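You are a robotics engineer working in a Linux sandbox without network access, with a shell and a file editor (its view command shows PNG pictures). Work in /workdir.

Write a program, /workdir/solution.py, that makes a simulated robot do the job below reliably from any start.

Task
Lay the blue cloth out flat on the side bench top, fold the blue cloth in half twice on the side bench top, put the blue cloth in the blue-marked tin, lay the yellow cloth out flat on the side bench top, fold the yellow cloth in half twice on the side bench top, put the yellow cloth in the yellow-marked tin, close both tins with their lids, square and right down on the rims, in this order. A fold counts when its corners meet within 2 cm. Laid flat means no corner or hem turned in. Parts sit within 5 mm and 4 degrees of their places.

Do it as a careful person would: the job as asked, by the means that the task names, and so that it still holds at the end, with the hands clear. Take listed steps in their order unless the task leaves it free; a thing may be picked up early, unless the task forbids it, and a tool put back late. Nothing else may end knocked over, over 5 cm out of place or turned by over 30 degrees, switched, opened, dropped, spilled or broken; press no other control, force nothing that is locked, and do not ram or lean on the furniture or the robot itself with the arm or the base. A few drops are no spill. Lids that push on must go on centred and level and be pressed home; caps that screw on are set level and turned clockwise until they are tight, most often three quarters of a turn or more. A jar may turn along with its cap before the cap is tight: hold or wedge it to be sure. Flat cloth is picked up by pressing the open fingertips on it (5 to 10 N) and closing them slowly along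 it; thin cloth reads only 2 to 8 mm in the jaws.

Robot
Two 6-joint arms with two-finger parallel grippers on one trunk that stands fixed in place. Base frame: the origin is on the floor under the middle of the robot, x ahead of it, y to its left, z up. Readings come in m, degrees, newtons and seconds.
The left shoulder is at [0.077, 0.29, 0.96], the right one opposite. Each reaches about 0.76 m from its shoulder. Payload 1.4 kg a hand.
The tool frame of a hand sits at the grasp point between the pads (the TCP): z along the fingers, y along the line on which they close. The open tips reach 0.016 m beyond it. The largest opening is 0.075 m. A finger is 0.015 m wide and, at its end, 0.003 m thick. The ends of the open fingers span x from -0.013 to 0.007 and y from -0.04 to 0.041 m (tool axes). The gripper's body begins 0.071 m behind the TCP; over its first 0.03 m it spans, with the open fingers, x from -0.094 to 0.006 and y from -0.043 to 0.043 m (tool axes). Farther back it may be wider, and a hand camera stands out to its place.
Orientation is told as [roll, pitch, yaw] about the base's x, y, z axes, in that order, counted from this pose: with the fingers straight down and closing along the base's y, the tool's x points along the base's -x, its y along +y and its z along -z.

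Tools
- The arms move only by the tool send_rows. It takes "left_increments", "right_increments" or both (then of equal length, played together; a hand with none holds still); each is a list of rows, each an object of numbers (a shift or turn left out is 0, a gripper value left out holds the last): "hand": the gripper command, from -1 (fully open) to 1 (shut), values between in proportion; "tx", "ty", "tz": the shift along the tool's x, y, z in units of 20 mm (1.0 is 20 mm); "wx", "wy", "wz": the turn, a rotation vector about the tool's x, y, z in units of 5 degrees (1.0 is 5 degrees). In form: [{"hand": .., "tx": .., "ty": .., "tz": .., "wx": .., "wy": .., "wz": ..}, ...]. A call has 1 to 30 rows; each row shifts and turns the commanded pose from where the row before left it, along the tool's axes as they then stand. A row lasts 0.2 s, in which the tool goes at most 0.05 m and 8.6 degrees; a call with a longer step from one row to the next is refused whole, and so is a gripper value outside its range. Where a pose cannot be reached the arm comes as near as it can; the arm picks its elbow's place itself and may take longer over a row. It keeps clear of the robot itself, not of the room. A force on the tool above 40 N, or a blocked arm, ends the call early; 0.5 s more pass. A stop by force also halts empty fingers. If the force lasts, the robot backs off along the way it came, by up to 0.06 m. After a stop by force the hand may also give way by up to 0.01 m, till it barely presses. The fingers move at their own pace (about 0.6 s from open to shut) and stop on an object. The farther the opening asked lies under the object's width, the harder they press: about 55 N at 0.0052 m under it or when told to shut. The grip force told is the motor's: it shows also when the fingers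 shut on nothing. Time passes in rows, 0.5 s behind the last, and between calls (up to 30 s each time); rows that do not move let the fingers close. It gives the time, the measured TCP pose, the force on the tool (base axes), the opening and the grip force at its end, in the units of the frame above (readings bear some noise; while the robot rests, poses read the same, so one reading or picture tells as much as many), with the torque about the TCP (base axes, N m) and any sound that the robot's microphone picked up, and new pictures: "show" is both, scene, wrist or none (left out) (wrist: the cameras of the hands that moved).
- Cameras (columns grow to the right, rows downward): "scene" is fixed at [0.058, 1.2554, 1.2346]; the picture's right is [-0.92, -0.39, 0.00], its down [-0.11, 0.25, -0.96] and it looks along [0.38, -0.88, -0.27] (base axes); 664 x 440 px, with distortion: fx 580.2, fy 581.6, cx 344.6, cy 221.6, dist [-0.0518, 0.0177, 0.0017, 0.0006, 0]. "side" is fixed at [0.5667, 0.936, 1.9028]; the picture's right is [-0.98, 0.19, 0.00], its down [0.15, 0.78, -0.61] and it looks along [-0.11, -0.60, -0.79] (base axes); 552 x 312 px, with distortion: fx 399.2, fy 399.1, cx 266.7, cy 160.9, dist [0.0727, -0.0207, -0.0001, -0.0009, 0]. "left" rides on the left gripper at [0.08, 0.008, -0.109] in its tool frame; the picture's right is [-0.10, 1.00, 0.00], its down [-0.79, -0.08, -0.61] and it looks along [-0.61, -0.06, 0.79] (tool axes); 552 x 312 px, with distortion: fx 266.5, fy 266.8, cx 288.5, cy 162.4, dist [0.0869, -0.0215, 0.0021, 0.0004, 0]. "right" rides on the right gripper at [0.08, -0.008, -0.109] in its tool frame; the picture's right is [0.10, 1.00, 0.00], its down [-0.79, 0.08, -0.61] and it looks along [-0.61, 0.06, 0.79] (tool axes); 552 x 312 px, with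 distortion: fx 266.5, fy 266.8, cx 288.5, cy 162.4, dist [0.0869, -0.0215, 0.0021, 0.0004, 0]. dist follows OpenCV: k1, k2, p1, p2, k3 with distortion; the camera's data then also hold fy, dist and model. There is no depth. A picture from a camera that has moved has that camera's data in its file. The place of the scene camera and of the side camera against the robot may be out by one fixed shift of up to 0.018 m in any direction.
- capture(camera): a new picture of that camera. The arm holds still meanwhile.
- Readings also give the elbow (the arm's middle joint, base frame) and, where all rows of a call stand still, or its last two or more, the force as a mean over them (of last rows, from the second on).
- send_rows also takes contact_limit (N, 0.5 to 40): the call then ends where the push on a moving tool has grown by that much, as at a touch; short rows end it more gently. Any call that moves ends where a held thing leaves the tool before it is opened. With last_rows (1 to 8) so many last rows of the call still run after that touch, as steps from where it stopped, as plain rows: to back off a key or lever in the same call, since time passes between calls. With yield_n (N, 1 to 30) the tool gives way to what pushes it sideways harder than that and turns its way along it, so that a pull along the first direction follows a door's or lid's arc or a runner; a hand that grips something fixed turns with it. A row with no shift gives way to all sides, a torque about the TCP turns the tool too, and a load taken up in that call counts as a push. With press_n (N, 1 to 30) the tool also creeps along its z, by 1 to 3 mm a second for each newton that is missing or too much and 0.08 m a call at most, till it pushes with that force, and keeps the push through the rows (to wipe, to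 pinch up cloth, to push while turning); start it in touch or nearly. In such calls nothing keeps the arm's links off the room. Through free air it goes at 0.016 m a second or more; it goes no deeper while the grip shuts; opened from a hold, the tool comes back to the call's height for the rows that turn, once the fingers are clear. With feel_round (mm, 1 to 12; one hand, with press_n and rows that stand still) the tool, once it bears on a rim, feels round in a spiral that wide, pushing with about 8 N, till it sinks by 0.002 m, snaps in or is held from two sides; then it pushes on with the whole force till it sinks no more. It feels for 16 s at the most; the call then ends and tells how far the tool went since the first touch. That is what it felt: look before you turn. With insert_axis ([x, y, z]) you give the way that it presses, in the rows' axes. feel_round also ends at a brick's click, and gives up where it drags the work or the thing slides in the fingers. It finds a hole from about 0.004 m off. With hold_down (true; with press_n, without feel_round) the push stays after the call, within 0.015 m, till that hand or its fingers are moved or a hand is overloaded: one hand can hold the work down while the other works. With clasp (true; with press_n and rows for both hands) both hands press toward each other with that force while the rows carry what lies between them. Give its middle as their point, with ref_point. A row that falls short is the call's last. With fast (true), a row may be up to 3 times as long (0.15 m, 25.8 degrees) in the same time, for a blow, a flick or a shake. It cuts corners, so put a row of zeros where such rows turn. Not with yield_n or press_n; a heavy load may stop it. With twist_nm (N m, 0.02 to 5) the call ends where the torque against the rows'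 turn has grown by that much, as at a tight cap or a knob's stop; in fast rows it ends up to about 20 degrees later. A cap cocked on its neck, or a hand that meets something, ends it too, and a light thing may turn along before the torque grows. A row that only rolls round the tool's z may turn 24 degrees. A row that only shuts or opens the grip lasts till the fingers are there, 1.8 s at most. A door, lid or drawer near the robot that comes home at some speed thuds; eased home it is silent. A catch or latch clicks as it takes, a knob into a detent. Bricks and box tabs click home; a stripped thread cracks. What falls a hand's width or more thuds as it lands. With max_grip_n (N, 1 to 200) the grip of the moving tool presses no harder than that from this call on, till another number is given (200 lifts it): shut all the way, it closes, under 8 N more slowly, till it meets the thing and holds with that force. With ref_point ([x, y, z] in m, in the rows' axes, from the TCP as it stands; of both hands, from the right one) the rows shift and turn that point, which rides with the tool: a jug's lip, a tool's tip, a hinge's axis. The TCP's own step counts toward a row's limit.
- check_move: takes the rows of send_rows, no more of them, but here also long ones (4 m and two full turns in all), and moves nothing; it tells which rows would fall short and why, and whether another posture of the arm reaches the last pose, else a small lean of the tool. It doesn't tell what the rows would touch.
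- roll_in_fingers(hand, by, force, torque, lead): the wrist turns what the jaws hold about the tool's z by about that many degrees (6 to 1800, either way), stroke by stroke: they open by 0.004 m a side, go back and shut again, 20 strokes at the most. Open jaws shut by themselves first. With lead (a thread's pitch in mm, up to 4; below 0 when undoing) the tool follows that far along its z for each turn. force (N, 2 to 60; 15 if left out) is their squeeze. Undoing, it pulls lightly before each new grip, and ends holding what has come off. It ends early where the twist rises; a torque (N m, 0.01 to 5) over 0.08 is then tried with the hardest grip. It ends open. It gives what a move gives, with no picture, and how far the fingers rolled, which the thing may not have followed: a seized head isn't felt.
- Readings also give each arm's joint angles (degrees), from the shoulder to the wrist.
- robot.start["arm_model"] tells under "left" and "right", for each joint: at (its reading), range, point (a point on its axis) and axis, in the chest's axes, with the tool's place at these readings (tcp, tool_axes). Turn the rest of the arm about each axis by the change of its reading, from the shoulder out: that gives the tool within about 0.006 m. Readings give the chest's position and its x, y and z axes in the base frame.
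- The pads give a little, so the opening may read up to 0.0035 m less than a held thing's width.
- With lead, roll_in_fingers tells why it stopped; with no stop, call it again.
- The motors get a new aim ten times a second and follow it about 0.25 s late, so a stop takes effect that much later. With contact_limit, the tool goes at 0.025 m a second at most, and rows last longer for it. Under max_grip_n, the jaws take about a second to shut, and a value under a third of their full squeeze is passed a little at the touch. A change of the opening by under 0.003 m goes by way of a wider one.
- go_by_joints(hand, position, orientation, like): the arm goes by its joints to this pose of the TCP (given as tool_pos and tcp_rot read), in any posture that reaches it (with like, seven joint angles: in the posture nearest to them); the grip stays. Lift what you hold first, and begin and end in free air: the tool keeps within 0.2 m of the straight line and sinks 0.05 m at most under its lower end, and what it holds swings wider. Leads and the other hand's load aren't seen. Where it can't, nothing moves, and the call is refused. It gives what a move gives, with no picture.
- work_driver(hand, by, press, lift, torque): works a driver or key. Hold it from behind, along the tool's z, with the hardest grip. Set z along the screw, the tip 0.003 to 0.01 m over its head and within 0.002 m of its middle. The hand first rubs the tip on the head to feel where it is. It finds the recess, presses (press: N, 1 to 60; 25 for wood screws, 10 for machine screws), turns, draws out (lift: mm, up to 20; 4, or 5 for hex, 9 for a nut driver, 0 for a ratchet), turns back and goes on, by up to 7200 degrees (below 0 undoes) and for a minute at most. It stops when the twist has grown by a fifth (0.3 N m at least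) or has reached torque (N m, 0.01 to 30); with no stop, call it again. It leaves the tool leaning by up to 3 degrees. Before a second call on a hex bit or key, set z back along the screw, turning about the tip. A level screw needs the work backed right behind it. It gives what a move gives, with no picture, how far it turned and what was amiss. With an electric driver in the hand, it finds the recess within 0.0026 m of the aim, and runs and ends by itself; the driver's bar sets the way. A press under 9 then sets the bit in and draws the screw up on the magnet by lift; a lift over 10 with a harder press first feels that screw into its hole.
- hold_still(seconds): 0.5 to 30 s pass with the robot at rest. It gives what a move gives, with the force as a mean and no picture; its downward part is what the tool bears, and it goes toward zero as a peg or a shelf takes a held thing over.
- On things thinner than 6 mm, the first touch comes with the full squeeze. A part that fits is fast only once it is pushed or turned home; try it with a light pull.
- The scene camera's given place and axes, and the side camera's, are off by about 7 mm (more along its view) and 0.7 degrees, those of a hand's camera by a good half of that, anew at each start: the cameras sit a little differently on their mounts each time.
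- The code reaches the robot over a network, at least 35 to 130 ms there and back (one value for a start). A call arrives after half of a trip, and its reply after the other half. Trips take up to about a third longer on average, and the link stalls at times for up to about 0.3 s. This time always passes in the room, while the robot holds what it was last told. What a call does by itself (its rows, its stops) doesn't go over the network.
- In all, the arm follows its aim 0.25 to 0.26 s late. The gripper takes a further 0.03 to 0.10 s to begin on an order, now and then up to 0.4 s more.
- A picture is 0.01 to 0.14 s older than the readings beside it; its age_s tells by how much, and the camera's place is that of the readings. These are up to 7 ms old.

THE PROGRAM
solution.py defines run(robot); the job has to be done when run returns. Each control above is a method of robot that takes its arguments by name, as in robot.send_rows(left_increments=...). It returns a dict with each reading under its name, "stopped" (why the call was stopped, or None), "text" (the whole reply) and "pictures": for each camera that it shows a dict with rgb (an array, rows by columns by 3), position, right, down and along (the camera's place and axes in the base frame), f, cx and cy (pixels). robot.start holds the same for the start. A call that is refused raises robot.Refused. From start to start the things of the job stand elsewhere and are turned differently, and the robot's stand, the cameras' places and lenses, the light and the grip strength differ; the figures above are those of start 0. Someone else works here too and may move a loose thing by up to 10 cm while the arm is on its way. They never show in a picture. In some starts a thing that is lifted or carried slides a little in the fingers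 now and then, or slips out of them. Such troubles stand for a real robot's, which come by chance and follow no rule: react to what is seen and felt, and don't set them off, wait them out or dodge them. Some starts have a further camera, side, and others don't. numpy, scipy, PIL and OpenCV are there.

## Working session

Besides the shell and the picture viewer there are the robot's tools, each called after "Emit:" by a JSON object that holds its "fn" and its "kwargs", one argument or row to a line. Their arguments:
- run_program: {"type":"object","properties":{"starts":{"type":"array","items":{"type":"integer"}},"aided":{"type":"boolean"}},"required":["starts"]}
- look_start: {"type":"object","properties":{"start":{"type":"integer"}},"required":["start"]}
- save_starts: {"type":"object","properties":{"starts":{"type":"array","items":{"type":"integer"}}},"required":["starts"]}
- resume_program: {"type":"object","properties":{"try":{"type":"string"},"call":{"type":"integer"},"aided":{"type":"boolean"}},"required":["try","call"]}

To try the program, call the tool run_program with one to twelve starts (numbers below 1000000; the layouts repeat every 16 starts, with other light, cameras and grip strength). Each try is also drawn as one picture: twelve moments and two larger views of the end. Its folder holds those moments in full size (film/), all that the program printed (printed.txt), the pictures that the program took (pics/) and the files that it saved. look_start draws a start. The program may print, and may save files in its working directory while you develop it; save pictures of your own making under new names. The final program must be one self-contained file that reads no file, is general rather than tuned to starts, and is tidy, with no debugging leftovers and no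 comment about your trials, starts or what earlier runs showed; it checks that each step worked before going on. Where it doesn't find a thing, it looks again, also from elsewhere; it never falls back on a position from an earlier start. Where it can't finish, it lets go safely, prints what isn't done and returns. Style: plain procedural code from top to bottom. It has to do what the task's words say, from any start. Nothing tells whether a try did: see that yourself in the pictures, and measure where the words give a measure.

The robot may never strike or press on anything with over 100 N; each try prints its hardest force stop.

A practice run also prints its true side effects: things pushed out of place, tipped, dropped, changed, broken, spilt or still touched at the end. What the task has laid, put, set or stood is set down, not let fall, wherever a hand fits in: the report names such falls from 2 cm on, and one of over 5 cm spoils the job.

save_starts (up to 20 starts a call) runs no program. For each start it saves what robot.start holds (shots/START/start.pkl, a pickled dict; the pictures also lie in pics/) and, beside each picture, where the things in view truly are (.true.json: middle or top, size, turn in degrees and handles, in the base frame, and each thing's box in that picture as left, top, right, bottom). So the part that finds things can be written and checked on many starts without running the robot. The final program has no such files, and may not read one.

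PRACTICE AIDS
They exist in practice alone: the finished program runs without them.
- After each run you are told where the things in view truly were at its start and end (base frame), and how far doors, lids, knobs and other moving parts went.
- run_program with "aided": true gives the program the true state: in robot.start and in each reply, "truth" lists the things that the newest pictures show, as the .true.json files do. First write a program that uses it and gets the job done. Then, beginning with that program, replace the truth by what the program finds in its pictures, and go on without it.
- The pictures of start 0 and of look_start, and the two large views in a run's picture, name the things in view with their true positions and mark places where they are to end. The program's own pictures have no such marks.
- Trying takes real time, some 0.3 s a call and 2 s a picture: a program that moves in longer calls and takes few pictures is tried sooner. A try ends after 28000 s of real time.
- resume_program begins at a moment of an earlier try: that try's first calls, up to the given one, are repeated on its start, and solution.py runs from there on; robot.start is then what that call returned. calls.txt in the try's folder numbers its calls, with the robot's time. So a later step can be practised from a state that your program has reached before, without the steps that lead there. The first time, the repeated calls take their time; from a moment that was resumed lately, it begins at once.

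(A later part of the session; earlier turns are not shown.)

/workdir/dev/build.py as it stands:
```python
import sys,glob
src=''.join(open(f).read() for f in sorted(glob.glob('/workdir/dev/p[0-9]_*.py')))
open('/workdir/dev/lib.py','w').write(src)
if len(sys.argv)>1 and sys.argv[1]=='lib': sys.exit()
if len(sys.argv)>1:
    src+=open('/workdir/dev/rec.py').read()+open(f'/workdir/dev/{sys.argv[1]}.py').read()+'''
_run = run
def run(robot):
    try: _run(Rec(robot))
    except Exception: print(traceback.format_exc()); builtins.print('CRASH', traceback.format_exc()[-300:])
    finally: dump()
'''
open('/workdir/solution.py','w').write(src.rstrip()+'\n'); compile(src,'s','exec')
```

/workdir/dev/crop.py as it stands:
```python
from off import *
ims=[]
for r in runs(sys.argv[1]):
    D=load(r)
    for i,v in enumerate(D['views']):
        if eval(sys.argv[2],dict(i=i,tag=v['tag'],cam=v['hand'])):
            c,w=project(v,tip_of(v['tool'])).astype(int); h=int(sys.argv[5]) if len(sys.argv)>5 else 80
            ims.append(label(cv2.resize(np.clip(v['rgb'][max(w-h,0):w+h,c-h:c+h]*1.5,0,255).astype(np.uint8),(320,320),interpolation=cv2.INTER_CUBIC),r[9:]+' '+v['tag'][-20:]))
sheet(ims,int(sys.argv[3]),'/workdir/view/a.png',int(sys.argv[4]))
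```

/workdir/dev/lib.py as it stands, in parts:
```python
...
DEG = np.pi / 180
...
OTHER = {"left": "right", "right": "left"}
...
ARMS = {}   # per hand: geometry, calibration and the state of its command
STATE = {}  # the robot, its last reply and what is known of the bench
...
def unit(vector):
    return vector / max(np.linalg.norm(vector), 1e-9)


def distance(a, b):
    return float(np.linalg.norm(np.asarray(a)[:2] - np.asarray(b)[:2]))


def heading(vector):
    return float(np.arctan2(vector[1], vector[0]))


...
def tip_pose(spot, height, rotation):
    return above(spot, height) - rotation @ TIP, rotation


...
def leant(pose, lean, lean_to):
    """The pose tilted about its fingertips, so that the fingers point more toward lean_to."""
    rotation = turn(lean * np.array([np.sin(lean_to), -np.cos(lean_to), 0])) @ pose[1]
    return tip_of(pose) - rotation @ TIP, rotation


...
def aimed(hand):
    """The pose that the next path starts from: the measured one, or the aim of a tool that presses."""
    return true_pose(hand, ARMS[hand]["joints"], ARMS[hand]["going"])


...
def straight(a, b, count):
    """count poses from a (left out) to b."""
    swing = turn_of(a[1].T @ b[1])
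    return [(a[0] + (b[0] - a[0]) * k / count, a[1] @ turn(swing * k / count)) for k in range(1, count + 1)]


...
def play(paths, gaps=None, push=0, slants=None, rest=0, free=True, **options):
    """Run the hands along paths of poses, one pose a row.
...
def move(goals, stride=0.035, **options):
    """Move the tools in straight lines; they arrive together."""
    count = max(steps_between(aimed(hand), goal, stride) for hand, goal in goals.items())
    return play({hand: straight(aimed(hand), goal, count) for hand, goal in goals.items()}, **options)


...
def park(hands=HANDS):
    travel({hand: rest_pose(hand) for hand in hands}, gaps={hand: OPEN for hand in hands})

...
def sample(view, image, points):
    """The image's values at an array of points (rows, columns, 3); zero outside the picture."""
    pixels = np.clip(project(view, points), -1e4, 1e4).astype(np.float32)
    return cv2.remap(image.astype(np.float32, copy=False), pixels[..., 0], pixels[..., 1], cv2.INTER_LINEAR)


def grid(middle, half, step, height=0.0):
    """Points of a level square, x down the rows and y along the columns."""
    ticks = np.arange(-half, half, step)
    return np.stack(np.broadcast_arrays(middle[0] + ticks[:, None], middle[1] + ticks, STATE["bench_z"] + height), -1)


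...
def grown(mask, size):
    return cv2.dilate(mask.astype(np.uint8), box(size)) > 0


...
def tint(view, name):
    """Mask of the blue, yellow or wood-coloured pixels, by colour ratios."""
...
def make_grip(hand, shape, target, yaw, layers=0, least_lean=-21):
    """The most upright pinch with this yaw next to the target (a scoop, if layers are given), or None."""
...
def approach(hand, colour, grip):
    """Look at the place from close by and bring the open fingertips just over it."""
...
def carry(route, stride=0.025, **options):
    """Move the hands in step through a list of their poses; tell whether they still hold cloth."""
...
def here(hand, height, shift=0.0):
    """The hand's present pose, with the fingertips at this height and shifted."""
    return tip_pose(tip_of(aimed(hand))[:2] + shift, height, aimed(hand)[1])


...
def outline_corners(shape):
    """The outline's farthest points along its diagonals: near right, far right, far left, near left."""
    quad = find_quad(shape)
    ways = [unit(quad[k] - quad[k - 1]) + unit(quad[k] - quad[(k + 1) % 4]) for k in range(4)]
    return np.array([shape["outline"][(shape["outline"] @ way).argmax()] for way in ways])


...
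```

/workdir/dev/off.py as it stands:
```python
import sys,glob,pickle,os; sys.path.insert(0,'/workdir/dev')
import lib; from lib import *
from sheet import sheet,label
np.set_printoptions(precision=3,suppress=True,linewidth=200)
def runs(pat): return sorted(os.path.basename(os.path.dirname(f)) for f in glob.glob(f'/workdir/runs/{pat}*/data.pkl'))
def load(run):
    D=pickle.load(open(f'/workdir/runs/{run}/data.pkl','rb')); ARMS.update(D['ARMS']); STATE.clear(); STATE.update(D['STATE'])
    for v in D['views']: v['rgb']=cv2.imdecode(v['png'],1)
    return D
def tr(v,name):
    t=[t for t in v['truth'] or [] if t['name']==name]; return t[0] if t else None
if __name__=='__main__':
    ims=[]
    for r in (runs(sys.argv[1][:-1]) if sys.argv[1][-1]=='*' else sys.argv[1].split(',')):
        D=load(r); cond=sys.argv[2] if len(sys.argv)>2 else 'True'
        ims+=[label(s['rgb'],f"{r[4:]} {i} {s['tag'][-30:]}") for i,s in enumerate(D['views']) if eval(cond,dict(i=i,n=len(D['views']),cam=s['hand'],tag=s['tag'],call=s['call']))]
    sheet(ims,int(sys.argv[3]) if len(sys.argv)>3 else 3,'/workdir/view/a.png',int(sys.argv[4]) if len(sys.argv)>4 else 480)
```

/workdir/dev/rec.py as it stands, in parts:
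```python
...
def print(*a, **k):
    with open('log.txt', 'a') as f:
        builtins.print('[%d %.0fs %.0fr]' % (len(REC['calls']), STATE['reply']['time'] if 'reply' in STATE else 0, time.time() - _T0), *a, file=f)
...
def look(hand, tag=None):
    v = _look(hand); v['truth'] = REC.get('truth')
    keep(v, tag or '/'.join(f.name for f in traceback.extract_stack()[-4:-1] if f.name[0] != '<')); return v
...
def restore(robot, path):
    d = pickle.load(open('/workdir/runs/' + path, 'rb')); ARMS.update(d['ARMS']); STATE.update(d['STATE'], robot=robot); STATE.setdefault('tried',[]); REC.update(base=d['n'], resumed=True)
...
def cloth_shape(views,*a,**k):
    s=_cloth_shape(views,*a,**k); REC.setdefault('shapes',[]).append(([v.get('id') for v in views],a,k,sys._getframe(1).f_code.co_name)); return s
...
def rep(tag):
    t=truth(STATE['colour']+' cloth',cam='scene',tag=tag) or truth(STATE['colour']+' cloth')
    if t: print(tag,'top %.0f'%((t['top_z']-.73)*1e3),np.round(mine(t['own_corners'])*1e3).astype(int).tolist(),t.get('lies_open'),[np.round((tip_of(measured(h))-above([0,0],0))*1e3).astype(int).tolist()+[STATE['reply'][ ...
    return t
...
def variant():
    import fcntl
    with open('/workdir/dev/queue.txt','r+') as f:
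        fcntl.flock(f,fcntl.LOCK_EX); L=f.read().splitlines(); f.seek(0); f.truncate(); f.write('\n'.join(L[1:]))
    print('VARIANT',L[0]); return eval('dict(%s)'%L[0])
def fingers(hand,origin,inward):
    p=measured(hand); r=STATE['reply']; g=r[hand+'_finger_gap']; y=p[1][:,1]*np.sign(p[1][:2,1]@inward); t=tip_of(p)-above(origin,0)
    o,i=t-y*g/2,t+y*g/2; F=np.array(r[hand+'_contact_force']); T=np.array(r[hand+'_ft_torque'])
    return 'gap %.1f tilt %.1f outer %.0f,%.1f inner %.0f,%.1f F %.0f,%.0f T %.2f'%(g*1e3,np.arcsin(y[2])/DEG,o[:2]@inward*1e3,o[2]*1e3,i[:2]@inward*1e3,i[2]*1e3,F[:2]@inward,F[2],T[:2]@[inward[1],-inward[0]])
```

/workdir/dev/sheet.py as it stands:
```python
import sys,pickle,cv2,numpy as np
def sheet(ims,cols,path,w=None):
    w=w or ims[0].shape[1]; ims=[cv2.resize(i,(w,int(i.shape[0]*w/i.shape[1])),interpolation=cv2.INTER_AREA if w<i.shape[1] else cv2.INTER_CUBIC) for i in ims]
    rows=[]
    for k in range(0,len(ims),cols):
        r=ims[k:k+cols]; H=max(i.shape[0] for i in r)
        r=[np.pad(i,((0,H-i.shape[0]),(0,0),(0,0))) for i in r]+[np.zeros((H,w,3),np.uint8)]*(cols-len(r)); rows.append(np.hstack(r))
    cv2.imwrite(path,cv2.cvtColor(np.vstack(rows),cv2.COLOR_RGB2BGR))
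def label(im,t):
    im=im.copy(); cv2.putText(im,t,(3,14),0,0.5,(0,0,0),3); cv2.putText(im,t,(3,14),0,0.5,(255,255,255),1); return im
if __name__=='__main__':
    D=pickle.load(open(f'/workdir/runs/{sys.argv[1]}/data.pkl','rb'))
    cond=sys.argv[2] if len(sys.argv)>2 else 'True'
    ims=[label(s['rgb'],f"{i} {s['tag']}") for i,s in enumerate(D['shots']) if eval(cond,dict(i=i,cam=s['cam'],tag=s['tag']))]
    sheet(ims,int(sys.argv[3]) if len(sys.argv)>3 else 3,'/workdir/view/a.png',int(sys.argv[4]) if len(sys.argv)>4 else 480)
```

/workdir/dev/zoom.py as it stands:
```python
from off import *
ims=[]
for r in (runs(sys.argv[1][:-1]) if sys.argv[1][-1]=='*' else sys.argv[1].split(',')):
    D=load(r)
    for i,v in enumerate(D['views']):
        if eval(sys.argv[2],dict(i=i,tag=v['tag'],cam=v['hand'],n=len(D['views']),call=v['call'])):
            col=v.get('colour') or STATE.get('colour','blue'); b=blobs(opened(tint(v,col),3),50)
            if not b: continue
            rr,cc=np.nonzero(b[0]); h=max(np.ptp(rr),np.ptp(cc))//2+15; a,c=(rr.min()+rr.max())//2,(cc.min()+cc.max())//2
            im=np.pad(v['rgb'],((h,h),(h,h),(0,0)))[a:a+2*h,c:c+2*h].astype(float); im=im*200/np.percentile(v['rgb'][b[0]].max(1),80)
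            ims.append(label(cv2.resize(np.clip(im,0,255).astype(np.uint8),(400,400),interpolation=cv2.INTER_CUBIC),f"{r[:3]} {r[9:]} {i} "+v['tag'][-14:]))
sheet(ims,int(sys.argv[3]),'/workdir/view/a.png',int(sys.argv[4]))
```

```bash
cd /workdir
cat > dev/ortho.py <<'E'
from off import *
def mine(P):
    P=np.array(P,float); R,t=STATE['fix']; return P[...,:2]@R.T+t
def surveys(D):
    S=[s for s in D['shapes'] if s[3]=='survey_cloth']
    return [s for s,n in zip(S,S[1:]+[None]) if n is None or n[0][0]!=s[0][0]]
def ortho(D,s,half=0.15,px=300):
    V=[D['views'][i] for i in s[0]]; col=s[1][0]; sh=cloth_shape(V,*s[1],**s[2])
    if sh is None: return np.zeros((px,px,3),np.uint8),None,V
    mid=(sh['outline'].min(0)+sh['outline'].max(0))/2; half=min(half,np.ptp(sh['outline'],axis=0).max()/2+0.02); step=2*half/px; P=grid(mid,half,step,0.002)
    W=[];I=[]
    for v in V:
        way=v['place']-P; w=sample(v,np.pad(~grown(ARMS[v['hand']]['fingers'],9)[2:-2,2:-2],2),P)*(way[...,2]*.25**3/(way*way).sum(2)**2)**6
        im=sample(v,v['rgb'],P); im*=170/np.median(v['rgb'][tint(v,col)].max(1)) if tint(v,col).any() else 1
        W.append(w[...,None]); I.append(im)
    im=np.clip((np.array(I)*W).sum(0)/(np.sum(W,0)+1e-20),0,255).astype(np.uint8)[:px,:px].copy()
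    t=[tr(v,col+' cloth') for v in V]; t=[x for x in t if x]
    if t and 'fix' in STATE:
        for c in mine(t[-1]['own_corners']):
            r,cc=(c-P[0,0,:2])/step; cv2.circle(im,(int(cc),int(r)),2,(255,0,0),-1)
    return np.ascontiguousarray(im[::-1,::-1]),sh,V
if __name__=='__main__':
    ims=[]; cols=int(sys.argv[3]); px=int(sys.argv[4])
    for r in (runs(sys.argv[1][:-1]) if sys.argv[1][-1]=='*' else [sys.argv[1][:3]+'_start'+x for x in sys.argv[1][4:].split(',')]):
        D=load(r); S=surveys(D)
        for i,s in enumerate(S):
            if eval(sys.argv[2],dict(i=i,n=len(S),call=D['views'][s[0][-1]]['call'],tag=D['views'][s[0][-1]]['tag'],col=s[1][0])):
                im,sh,V=ortho(D,s,px=px); ims.append(label(im,f"{r[9:]} #{i} [{V[-1]['call']}]"))
    sheet(ims,cols,'/workdir/view/a.png',px)
E
python3 dev/ortho.py 047:3,5,7,11 "0<i<7" 6 270
```

```text
(no output)
```

View /workdir/view/a.png

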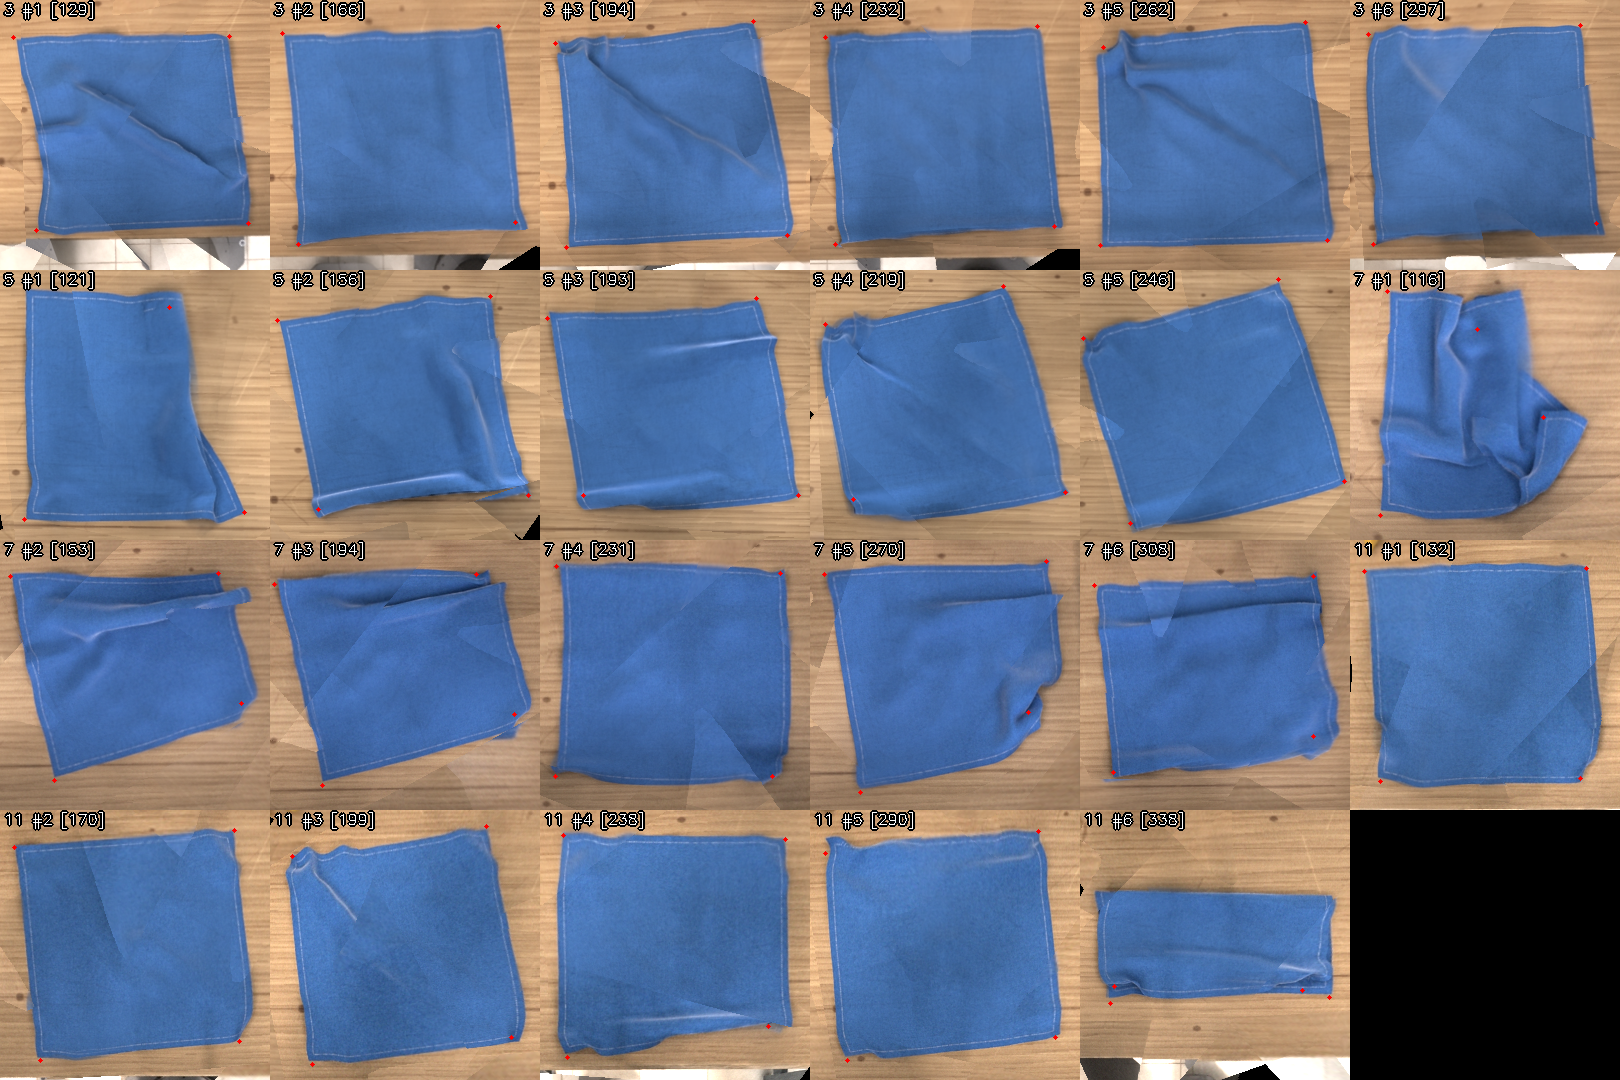

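```bash
cd /workdir
for s in 0 1 6 10 11; do echo == $s; sed -n '/fold2 top/,$p' runs/047_start$s/log.txt | grep -v "MARK\|>>\|cut short\|cpu\|True\|False" | sed 's/ [0-9]*s [0-9]*r\]/]/g; s/, /,/g; s/\.0,/,/g; s/corner . off//' | grep -v "lifted" | cut -c1-125 | head -9; done; python3 dev/zoom.py 047_start0,047_start1,047_start6,047_start10 "'stow' in tag and cam!='scene' or 'run/run/views' in tag and i==n-1" 7 230
```

```text
== 0
[241] fold2 top 32 [[361,176,31],[352,186,19],[343,190,1],[338,179,1]] 0.26 []
[251] [[320,85.0],[442,66.0],[460,168.0],[345,186.0]]
[261]   pinch right [0.33 0.14] yaw 76 lean 18  37 gap 2.5 tilt 9.9 outer -4,1.2 inner -1,1.6 F -4,13 T 0.04
[264] left behind: cloth 0.75 bare 0.23 gap 2.5
[275]   pinch right [0.33 0.14] yaw 76 lean 18  28 gap 2.6 tilt 10.0 outer -3,1.0 inner -1,1.4 F -3,11 T 0.03
[278] left behind: cloth 0.86 bare 0.12 gap 2.6
[291]   pinch right [0.33 0.14] yaw 76 lean 18  31 gap 2.4 tilt 10.2 outer -4,1.4 inner -2,1.8 F -4,9 T 0.00
[294] left behind: cloth 0.75 bare 0.25 gap 2.4
== 1
[256] fold2 top 24 [[320,238,1],[324,232,20],[306,232,16],[329,245,6]] 0.28 []
[266] [[327,119.0],[445,128.0],[444,237.0],[308,228.0]]
[277]   pinch right [0.32 0.18] yaw 100 lean 24  48 gap 2.0 tilt 9.6 outer -5,0.4 inner -3,0.8 F -5,11 T -0.01
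[280] left behind: cloth 0.18 bare 0.70 gap 2.0
[294]   pinch right [0.32 0.18] yaw 100 lean 24  62 gap 2.2 tilt 10.1 outer -3,0.3 inner -1,0.7 F -5,11 T -0.02
[297] left behind: cloth 0.03 bare 0.87 gap 2.2
[300] hang top 192 [[407,-211,63],[444,-200,161],[443,-186,146],[397,-216,42]] 0.16 [[385,-207,168,0.0022]]
[303] in top 89 [[378,-132,5],[443,-157,18],[442,-157,17],[383,-162,19]] 0.19 [[385,-142,14,0.0022]]
[308] stowed top 88 [[382,-127,5],[446,-164,20],[445,-165,17],[384,-168,21]] 0.22 []
== 6
[327] fold2 top 20 [[351,227,8],[344,229,9],[340,212,13],[335,216,1]] 0.26 []
[337] [[329,113.0],[447,94.0],[458,211.0],[348,223.0]]
[349]   pinch right [0.34 0.17] yaw 80 lean 24  32 gap 2.5 tilt 10.3 outer -3,4.3 inner -0,4.8 F -4,10 T 0.04
[352] left behind: cloth 0.54 bare 0.43 gap 2.5
[365]   pinch right [0.34 0.17] yaw 80 lean 24  12 gap 2.1 tilt 10.8 outer -1,4.7 inner 1,5.0 F -4,12 T 0.09
[368] left behind: cloth 0.00 bare 1.00 gap 2.1
[372] hang top 177 [[409,-378,6],[430,-384,5],[432,-355,164],[411,-355,156]] 0.12 [[408,-353,164,0.0021]]
[375] in top 61 [[406,-375,5],[430,-378,5],[430,-296,17],[408,-297,9]] 0.15 [[404,-295,16,0.0021]]
[380] stowed top 65 [[406,-376,5],[429,-381,5],[435,-292,5],[407,-298,5]] 0.16 []
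== 10
[312] fold2 top 21 [[333,182,20],[336,184,5],[327,168,9],[326,167,1]] 0.26 []
[323] [[335,61.0],[453,64.0],[435,180.0],[332,170.0]]
[335]   pinch right [0.33 0.12] yaw 91 lean 12  41 gap 2.1 tilt 9.1 outer -5,-1.5 inner -3,-1.1 F -5,11 T 0.02
[338] left behind: cloth 0.60 bare 0.35 gap 1.9
[352]   pinch right [0.33 0.12] yaw 91 lean 12  29 gap 2.5 tilt 9.0 outer -7,-2.2 inner -5,-1.8 F -5,11 T 0.01
[355] left behind: cloth 0.00 bare 0.97 gap 2.5
[358] hang top 201 [[402,-252,182],[397,-242,173],[381,-248,183],[368,-238,167]] 0.1 [[341,-254,167,0.0025]]
[361] in top 50 [[404,-193,28],[402,-196,23],[383,-188,28],[365,-195,5]] 0.22 [[341,-192,15,0.0025]]
[366] stowed top 27 [[403,-178,5],[404,-188,5],[385,-179,6],[359,-188,5]] 0.25 []
== 11
[355] fold2 top 35 [[326,209,1],[346,212,21],[334,216,11],[343,204,1]] 0.27 []
[365] [[331,97.0],[442,98.0],[447,209.0],[342,219.0]]
[377]   pinch right [0.34 0.16] yaw 85 lean 24  44 gap 2.0 tilt 11.0 outer -0,6.4 inner 2,6.8 F -5,11 T 0.04
[380] left behind: cloth 0.49 bare 0.50 gap 2.0
[395]   pinch right [0.34 0.16] yaw 85 lean 24  41 gap 2.2 tilt 10.3 outer -0,6.3 inner 2,6.7 F -3,13 T 0.03
[398] left behind: cloth 0.87 bare 0.09 gap 2.2
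[412]   pinch right [0.34 0.16] yaw 85 lean 24  47 gap 2.2 tilt 10.7 outer -6,5.9 inner -4,6.3 F -4,12 T 0.01
[415] left behind: cloth 0.41 bare 0.55 gap 2.2
```

View /workdir/view/a.png

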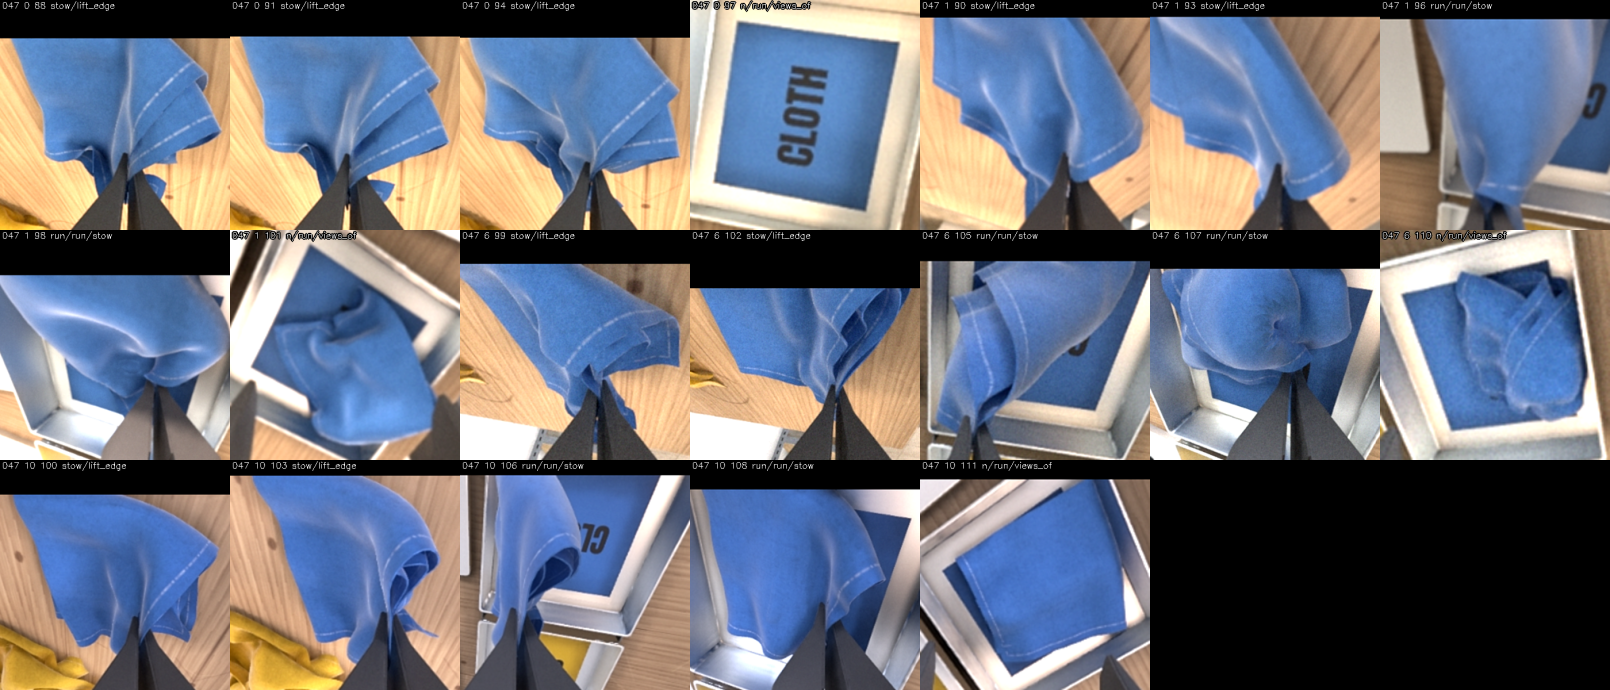

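```bash
cd /workdir; grep -h MARK runs/047_start{0,10,11,6}/log.txt | tr '\n' ' '
cat > dev/x_sc.py <<'E'

def run(robot):
    V=dict(hand='right',edge=(3,0),frac=.45,tilt=-2.7,top=10,push=9,side=1.8,depth=.031,out=.012,n=4,least=-21,layers=4); V.update(variant())
    restore(robot,V['m']); colour='blue'; shape=STATE['shape']; hand=V['hand']
    park([OTHER[hand]])
    c=outline_corners(shape); first,last=c[V['edge'][0]],c[V['edge'][1]]
    yaw = heading(last - first); yaw -= np.pi * np.round((yaw - heading(first - ARMS[hand]["base"][:2])) / np.pi)
    grip=make_grip(hand,shape,first+V['frac']*(last-first),yaw,V['layers'],V['least']); grip['gap']=V['depth']+.003
    print('lean %.0f'%(np.arccos(-grip['rotation'][2,2]*.99999)/DEG))
    approach(hand,colour,grip); outer,inner=grip['bite']; inward=unit(inner-outer); edge=outer+inward*0.012; G=distance(outer,inner)
    def pose(part,h=0):
        gap=G*(1-part); tilt=min(np.arctan2(0.001+.00065*V['layers'],gap)+V['tilt']*DEG*.043/G,V['top']*DEG)
        return leant(tip_pose(inner+(outer-inner)*(1-part)/2,h+np.sin(tilt)*gap/2,grip['rotation']),tilt,heading(inward))
    push=V['push']
    play({hand:straight(aimed(hand),pose(0),5)+[pose(0)]*2},push=[0,0,0,0,0,push/2,push],free=False); print(fingers(hand,edge,inward))
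    parts=np.linspace(0,1,11)[1:].reshape(5,2)
    for ps in parts:
        ps=ps.repeat(2)
        for _ in range(3):
            if play({hand:[pose(p) for p in ps]},{hand:G*(1-ps)},push=push,slants={hand:inward*V['side']/push},free=False,rest=1): break
            ps=ps[-1:].repeat(3)
        print(fingers(hand,edge,inward)); look(hand,'s')
    move({hand:here(hand,0.012)},stride=0.005,rest=2); carry([{hand:here(hand,0.06,inward*0.02)}],stride=0.012,rest=2); look(hand,'s'); rep('lifted')
E
M="m='047_start0/mark_252.pkl'"; printf "$M\n$M,hand='left'\n$M,depth=.05,top=6\n" > dev/queue.txt; python3 dev/build.py x_sc
```

```text
[68 140s 173r] MARK cal 68 [183 387s 532r] MARK flat 183 [201 424s 584r] MARK pinched 201 [225 463s 635r] MARK fold1 225 [252 510s 693r] MARK fold2 252 [303 597s 839r] MARK stowed 303 [68 139s 156r] MARK cal 68 [247 492s 603r] MARK flat 247 [266 526s 652r] MARK pinched 266 [295 574s 726r] MARK fold1 295 [324 623s 794r] MARK fold2 324 [371 700s 926r] MARK stowed 371 [68 130s 166r] MARK cal 68 [292 565s 788r] MARK flat 292 [315 602s 843r] MARK pinched 315 [339 642s 892r] MARK fold1 339 [366 688s 952r] MARK fold2 366 [425 781s 1131r] MARK stowed 425 [68 130s 145r] MARK cal 68 [260 500s 660r] MARK flat 260 [281 536s 709r] MARK pinched 281 [309 581s 762r] MARK fold1 309 [338 627s 817r] MARK fold2 338 [385 697s 950r] MARK stowed 385 
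```

Emit:
{"fn": "resume_program", "kwargs": {
  "try": "047_start0",
  "call": 252,
  "aided": true
}}

```text
start 0: the program ran to its end; ended at 540 s after 22 calls; force stops 0; side effects: blue polisher is still touched; picture: runs/048_start0/film.png
truly, at the start (base frame, m): blue cloth middle [0.391, 0.293, 0.744], its own corners [[0.364, 0.39, 0.733], [0.393, 0.325, 0.731], [0.427, 0.254, 0.742], [0.334, 0.336, 0.731]], 29% lying open; side bench top top [0.534, -0.04, 0.73], turned -90.0 degrees; blue-marked tin top [0.404, -0.22, 0.733], turned -90.0 degrees; yellow cloth middle [0.631, 0.311, 0.746], its own corners [[0.539, 0.385, 0.738], [0.576, 0.339, 0.731], [0.733, 0.276, 0.731], [0.698, 0.356, 0.732]], 30% lying open; yellow-marked tin top [0.586, -0.22, 0.733], turned -90.0 degrees; square tin lid middle [0.395, -0.431, 0.747], turned -93.0 degrees; square tin lid middle [0.638, -0.43, 0.747], turned 92.0 degrees; strapped tin pair middle [0.495, -0.22, 0.75], turned -90.0 degrees
truly, at the end (base frame, m): blue cloth middle [0.401, 0.123, 0.757], its own corners [[0.399, 0.165, 0.813], [0.383, 0.17, 0.791], [0.368, 0.175, 0.792], [0.351, 0.177, 0.736]], 21% lying open; side bench top top [0.534, -0.04, 0.73], turned -90.0 degrees; blue-marked tin top [0.404, -0.22, 0.733], turned -90.0 degrees; yellow cloth middle [0.631, 0.311, 0.746], its own corners [[0.539, 0.385, 0.738], [0.576, 0.339, 0.731], [0.733, 0.276, 0.731], [0.698, 0.356, 0.732]], 30% lying open; yellow-marked tin top [0.586, -0.22, 0.733], turned -90.0 degrees; square tin lid middle [0.395, -0.431, 0.747], turned -93.0 degrees; square tin lid middle [0.638, -0.43, 0.747], turned 92.0 degrees; strapped tin pair middle [0.495, -0.22, 0.75], turned -90.0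 degrees
```

Emit:
{"fn": "resume_program", "kwargs": {
  "try": "047_start0",
  "call": 252,
  "aided": true
}}

```text
start 0: the program ran to its end; ended at 539 s after 21 calls; force stops 0; side effects: blue polisher is still touched; picture: runs/049_start0/film.png
truly, at the start (base frame, m): blue cloth middle [0.391, 0.293, 0.744], its own corners [[0.364, 0.39, 0.733], [0.393, 0.325, 0.731], [0.427, 0.254, 0.742], [0.334, 0.336, 0.731]], 29% lying open; side bench top top [0.534, -0.04, 0.73], turned -90.0 degrees; blue-marked tin top [0.404, -0.22, 0.733], turned -90.0 degrees; yellow cloth middle [0.631, 0.311, 0.746], its own corners [[0.539, 0.385, 0.738], [0.576, 0.339, 0.731], [0.733, 0.276, 0.731], [0.698, 0.356, 0.732]], 30% lying open; yellow-marked tin top [0.586, -0.22, 0.733], turned -90.0 degrees; square tin lid middle [0.395, -0.431, 0.747], turned -93.0 degrees; square tin lid middle [0.638, -0.43, 0.747], turned 92.0 degrees; strapped tin pair middle [0.495, -0.22, 0.75], turned -90.0 degrees
truly, at the end (base frame, m): blue cloth middle [0.404, 0.121, 0.761], its own corners [[0.396, 0.168, 0.813], [0.384, 0.176, 0.81], [0.369, 0.171, 0.792], [0.351, 0.172, 0.731]], 21% lying open; side bench top top [0.534, -0.04, 0.73], turned -90.0 degrees; blue-marked tin top [0.404, -0.22, 0.733], turned -90.0 degrees; yellow cloth middle [0.631, 0.311, 0.746], its own corners [[0.539, 0.385, 0.738], [0.576, 0.339, 0.731], [0.733, 0.276, 0.731], [0.698, 0.356, 0.732]], 30% lying open; yellow-marked tin top [0.586, -0.22, 0.733], turned -90.0 degrees; square tin lid middle [0.395, -0.431, 0.747], turned -93.0 degrees; square tin lid middle [0.638, -0.43, 0.747], turned 92.0 degrees; strapped tin pair middle [0.495, -0.22, 0.75],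 turned -90.0 degrees
```

Emit:
{"fn": "resume_program", "kwargs": {
  "try": "047_start0",
  "call": 252,
  "aided": true
}}

```text
start 0: the program ran to its end; ended at 540 s after 22 calls; force stops 0; side effects: blue polisher is still touched; picture: runs/050_start0/film.png
truly, at the start (base frame, m): blue cloth middle [0.391, 0.293, 0.744], its own corners [[0.364, 0.39, 0.733], [0.393, 0.325, 0.731], [0.427, 0.254, 0.742], [0.334, 0.336, 0.731]], 29% lying open; side bench top top [0.534, -0.04, 0.73], turned -90.0 degrees; blue-marked tin top [0.404, -0.22, 0.733], turned -90.0 degrees; yellow cloth middle [0.631, 0.311, 0.746], its own corners [[0.539, 0.385, 0.738], [0.576, 0.339, 0.731], [0.733, 0.276, 0.731], [0.698, 0.356, 0.732]], 30% lying open; yellow-marked tin top [0.586, -0.22, 0.733], turned -90.0 degrees; square tin lid middle [0.395, -0.431, 0.747], turned -93.0 degrees; square tin lid middle [0.638, -0.43, 0.747], turned 92.0 degrees; strapped tin pair middle [0.495, -0.22, 0.75], turned -90.0 degrees
truly, at the end (base frame, m): blue cloth middle [0.413, 0.12, 0.774], its own corners [[0.42, 0.164, 0.825], [0.412, 0.171, 0.811], [0.382, 0.171, 0.802], [0.391, 0.152, 0.786]], 17% lying open; side bench top top [0.534, -0.04, 0.73], turned -90.0 degrees; blue-marked tin top [0.404, -0.22, 0.733], turned -90.0 degrees; yellow cloth middle [0.631, 0.311, 0.746], its own corners [[0.539, 0.385, 0.738], [0.576, 0.339, 0.731], [0.733, 0.276, 0.731], [0.698, 0.356, 0.732]], 30% lying open; yellow-marked tin top [0.586, -0.22, 0.733], turned -90.0 degrees; square tin lid middle [0.395, -0.431, 0.747], turned -93.0 degrees; square tin lid middle [0.638, -0.43, 0.747], turned 92.0 degrees; strapped tin pair middle [0.495, -0.22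, 0.75], turned -90.0 degrees
```

```bash
cd /workdir; for R in $(ls runs|tail -3); do dev/L $R . 220 | grep -v "cpu\|cut short"; done; python3 dev/crop.py '0[45][890]' "tag=='s' and '040' not in r" 6 250 85 2>&1 | tail -1; sed -i 's/dict(i=i,tag/dict(r=r,i=i,tag/' dev/crop.py;  python3 dev/crop.py '0[45][890]' "tag=='s' and '040' not in r" 6 250 85
```

```text
== 048_start0
[0] VARIANT m='047_start0/mark_252.pkl'
[1] lean 18
[8] gap 43.0 tilt 2.0 outer -14,0.4 inner 29,1.9 F -1,13 T 0.09
[9] gap 34.5 tilt 2.6 outer -7,0.4 inner 28,2.0 F -3,11 T 0.07
[11] gap 25.3 tilt 4.7 outer 8,0.2 inner 33,2.2 F 0,9 T -0.16
[13] gap 15.0 tilt 8.7 outer 15,0.4 inner 30,2.7 F -0,7 T -0.08
[15] gap 7.6 tilt 10.2 outer 23,0.9 inner 31,2.3 F -3,10 T 0.01
[17] gap 2.6 tilt 10.0 outer 28,1.4 inner 31,1.8 F -3,12 T 0.07
[22] lifted top 83 [[394, 165, 83], [378, 169, 61], [363, 174, 62], [346, 176, 6]] 0.21 [[377, 129, 57, 0.0026]]
== 049_start0
[0] VARIANT m='047_start0/mark_252.pkl',hand='left'
[1] lean 0
[7] gap 43.0 tilt 1.6 outer -14,-0.4 inner 29,0.7 F -1,10 T 0.17
[8] gap 33.8 tilt 2.8 outer -4,-0.9 inner 29,0.8 F -0,8 T 0.07
[10] gap 23.9 tilt 5.5 outer 8,-1.1 inner 32,1.2 F 1,3 T -0.03
[12] gap 16.3 tilt 9.1 outer 14,-0.9 inner 30,1.7 F 2,4 T 0.01
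[14] gap 8.6 tilt 9.8 outer 21,-0.4 inner 29,1.1 F -3,12 T -0.06
[16] gap 2.7 tilt 9.2 outer 26,0.1 inner 29,0.5 F -4,12 T 0.04
[21] lifted top 89 [[391, 168, 83], [379, 175, 80], [364, 170, 62], [346, 171, 1]] 0.21 [[384, 127, 61, 0.0026]]
== 050_start0
[0] VARIANT m='047_start0/mark_252.pkl',depth=.05,top=6
[1] lean 18
[7] gap 62.0 tilt 1.1 outer -12,0.8 inner 50,2.0 F 1,12 T -0.24
[8] gap 49.9 tilt 1.3 outer -5,-0.1 inner 45,1.0 F -5,11 T 0.03
[11] gap 37.7 tilt 2.5 outer 7,0.1 inner 45,1.7 F -3,13 T -0.22
[13] gap 24.9 tilt 4.9 outer 22,-0.2 inner 47,2.0 F -1,10 T -0.18
[15] gap 12.2 tilt 5.8 outer 34,-0.2 inner 47,1.1 F -4,11 T 0.11
[17] gap 3.0 tilt 5.8 outer 45,0.5 inner 48,0.8 F -4,11 T 0.05
[22] lifted top 102 [[415, 164, 95], [407, 171, 81], [377, 170, 72], [386, 151, 56]] 0.17 [[395, 123, 60, 0.003]]
NameError: name 'r' is not defined
```

View /workdir/view/a.png

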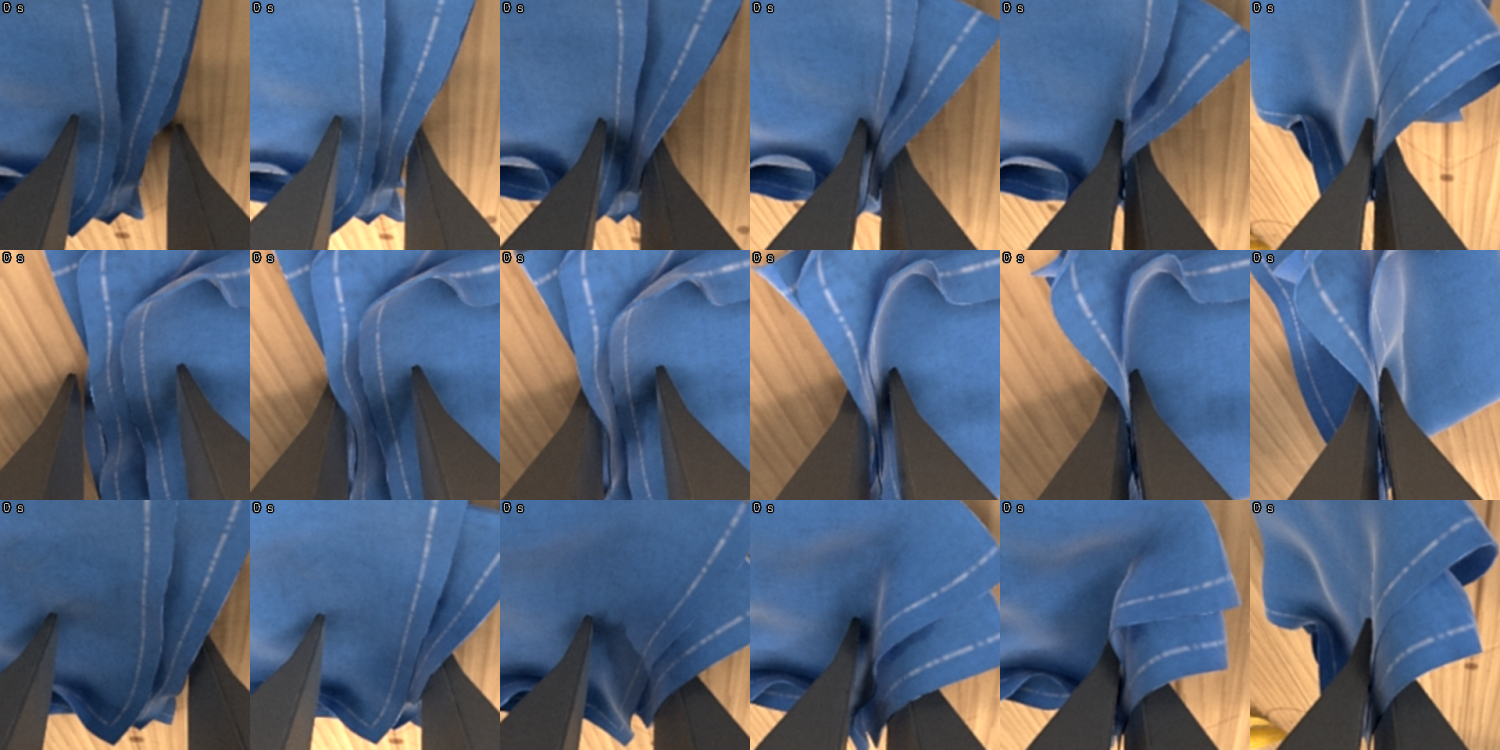

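```bash
cd /workdir
python3 dev/ortho.py 047:0,1,6,10,11 "i>=n-2" 4 380
```

```text
(no output)
```

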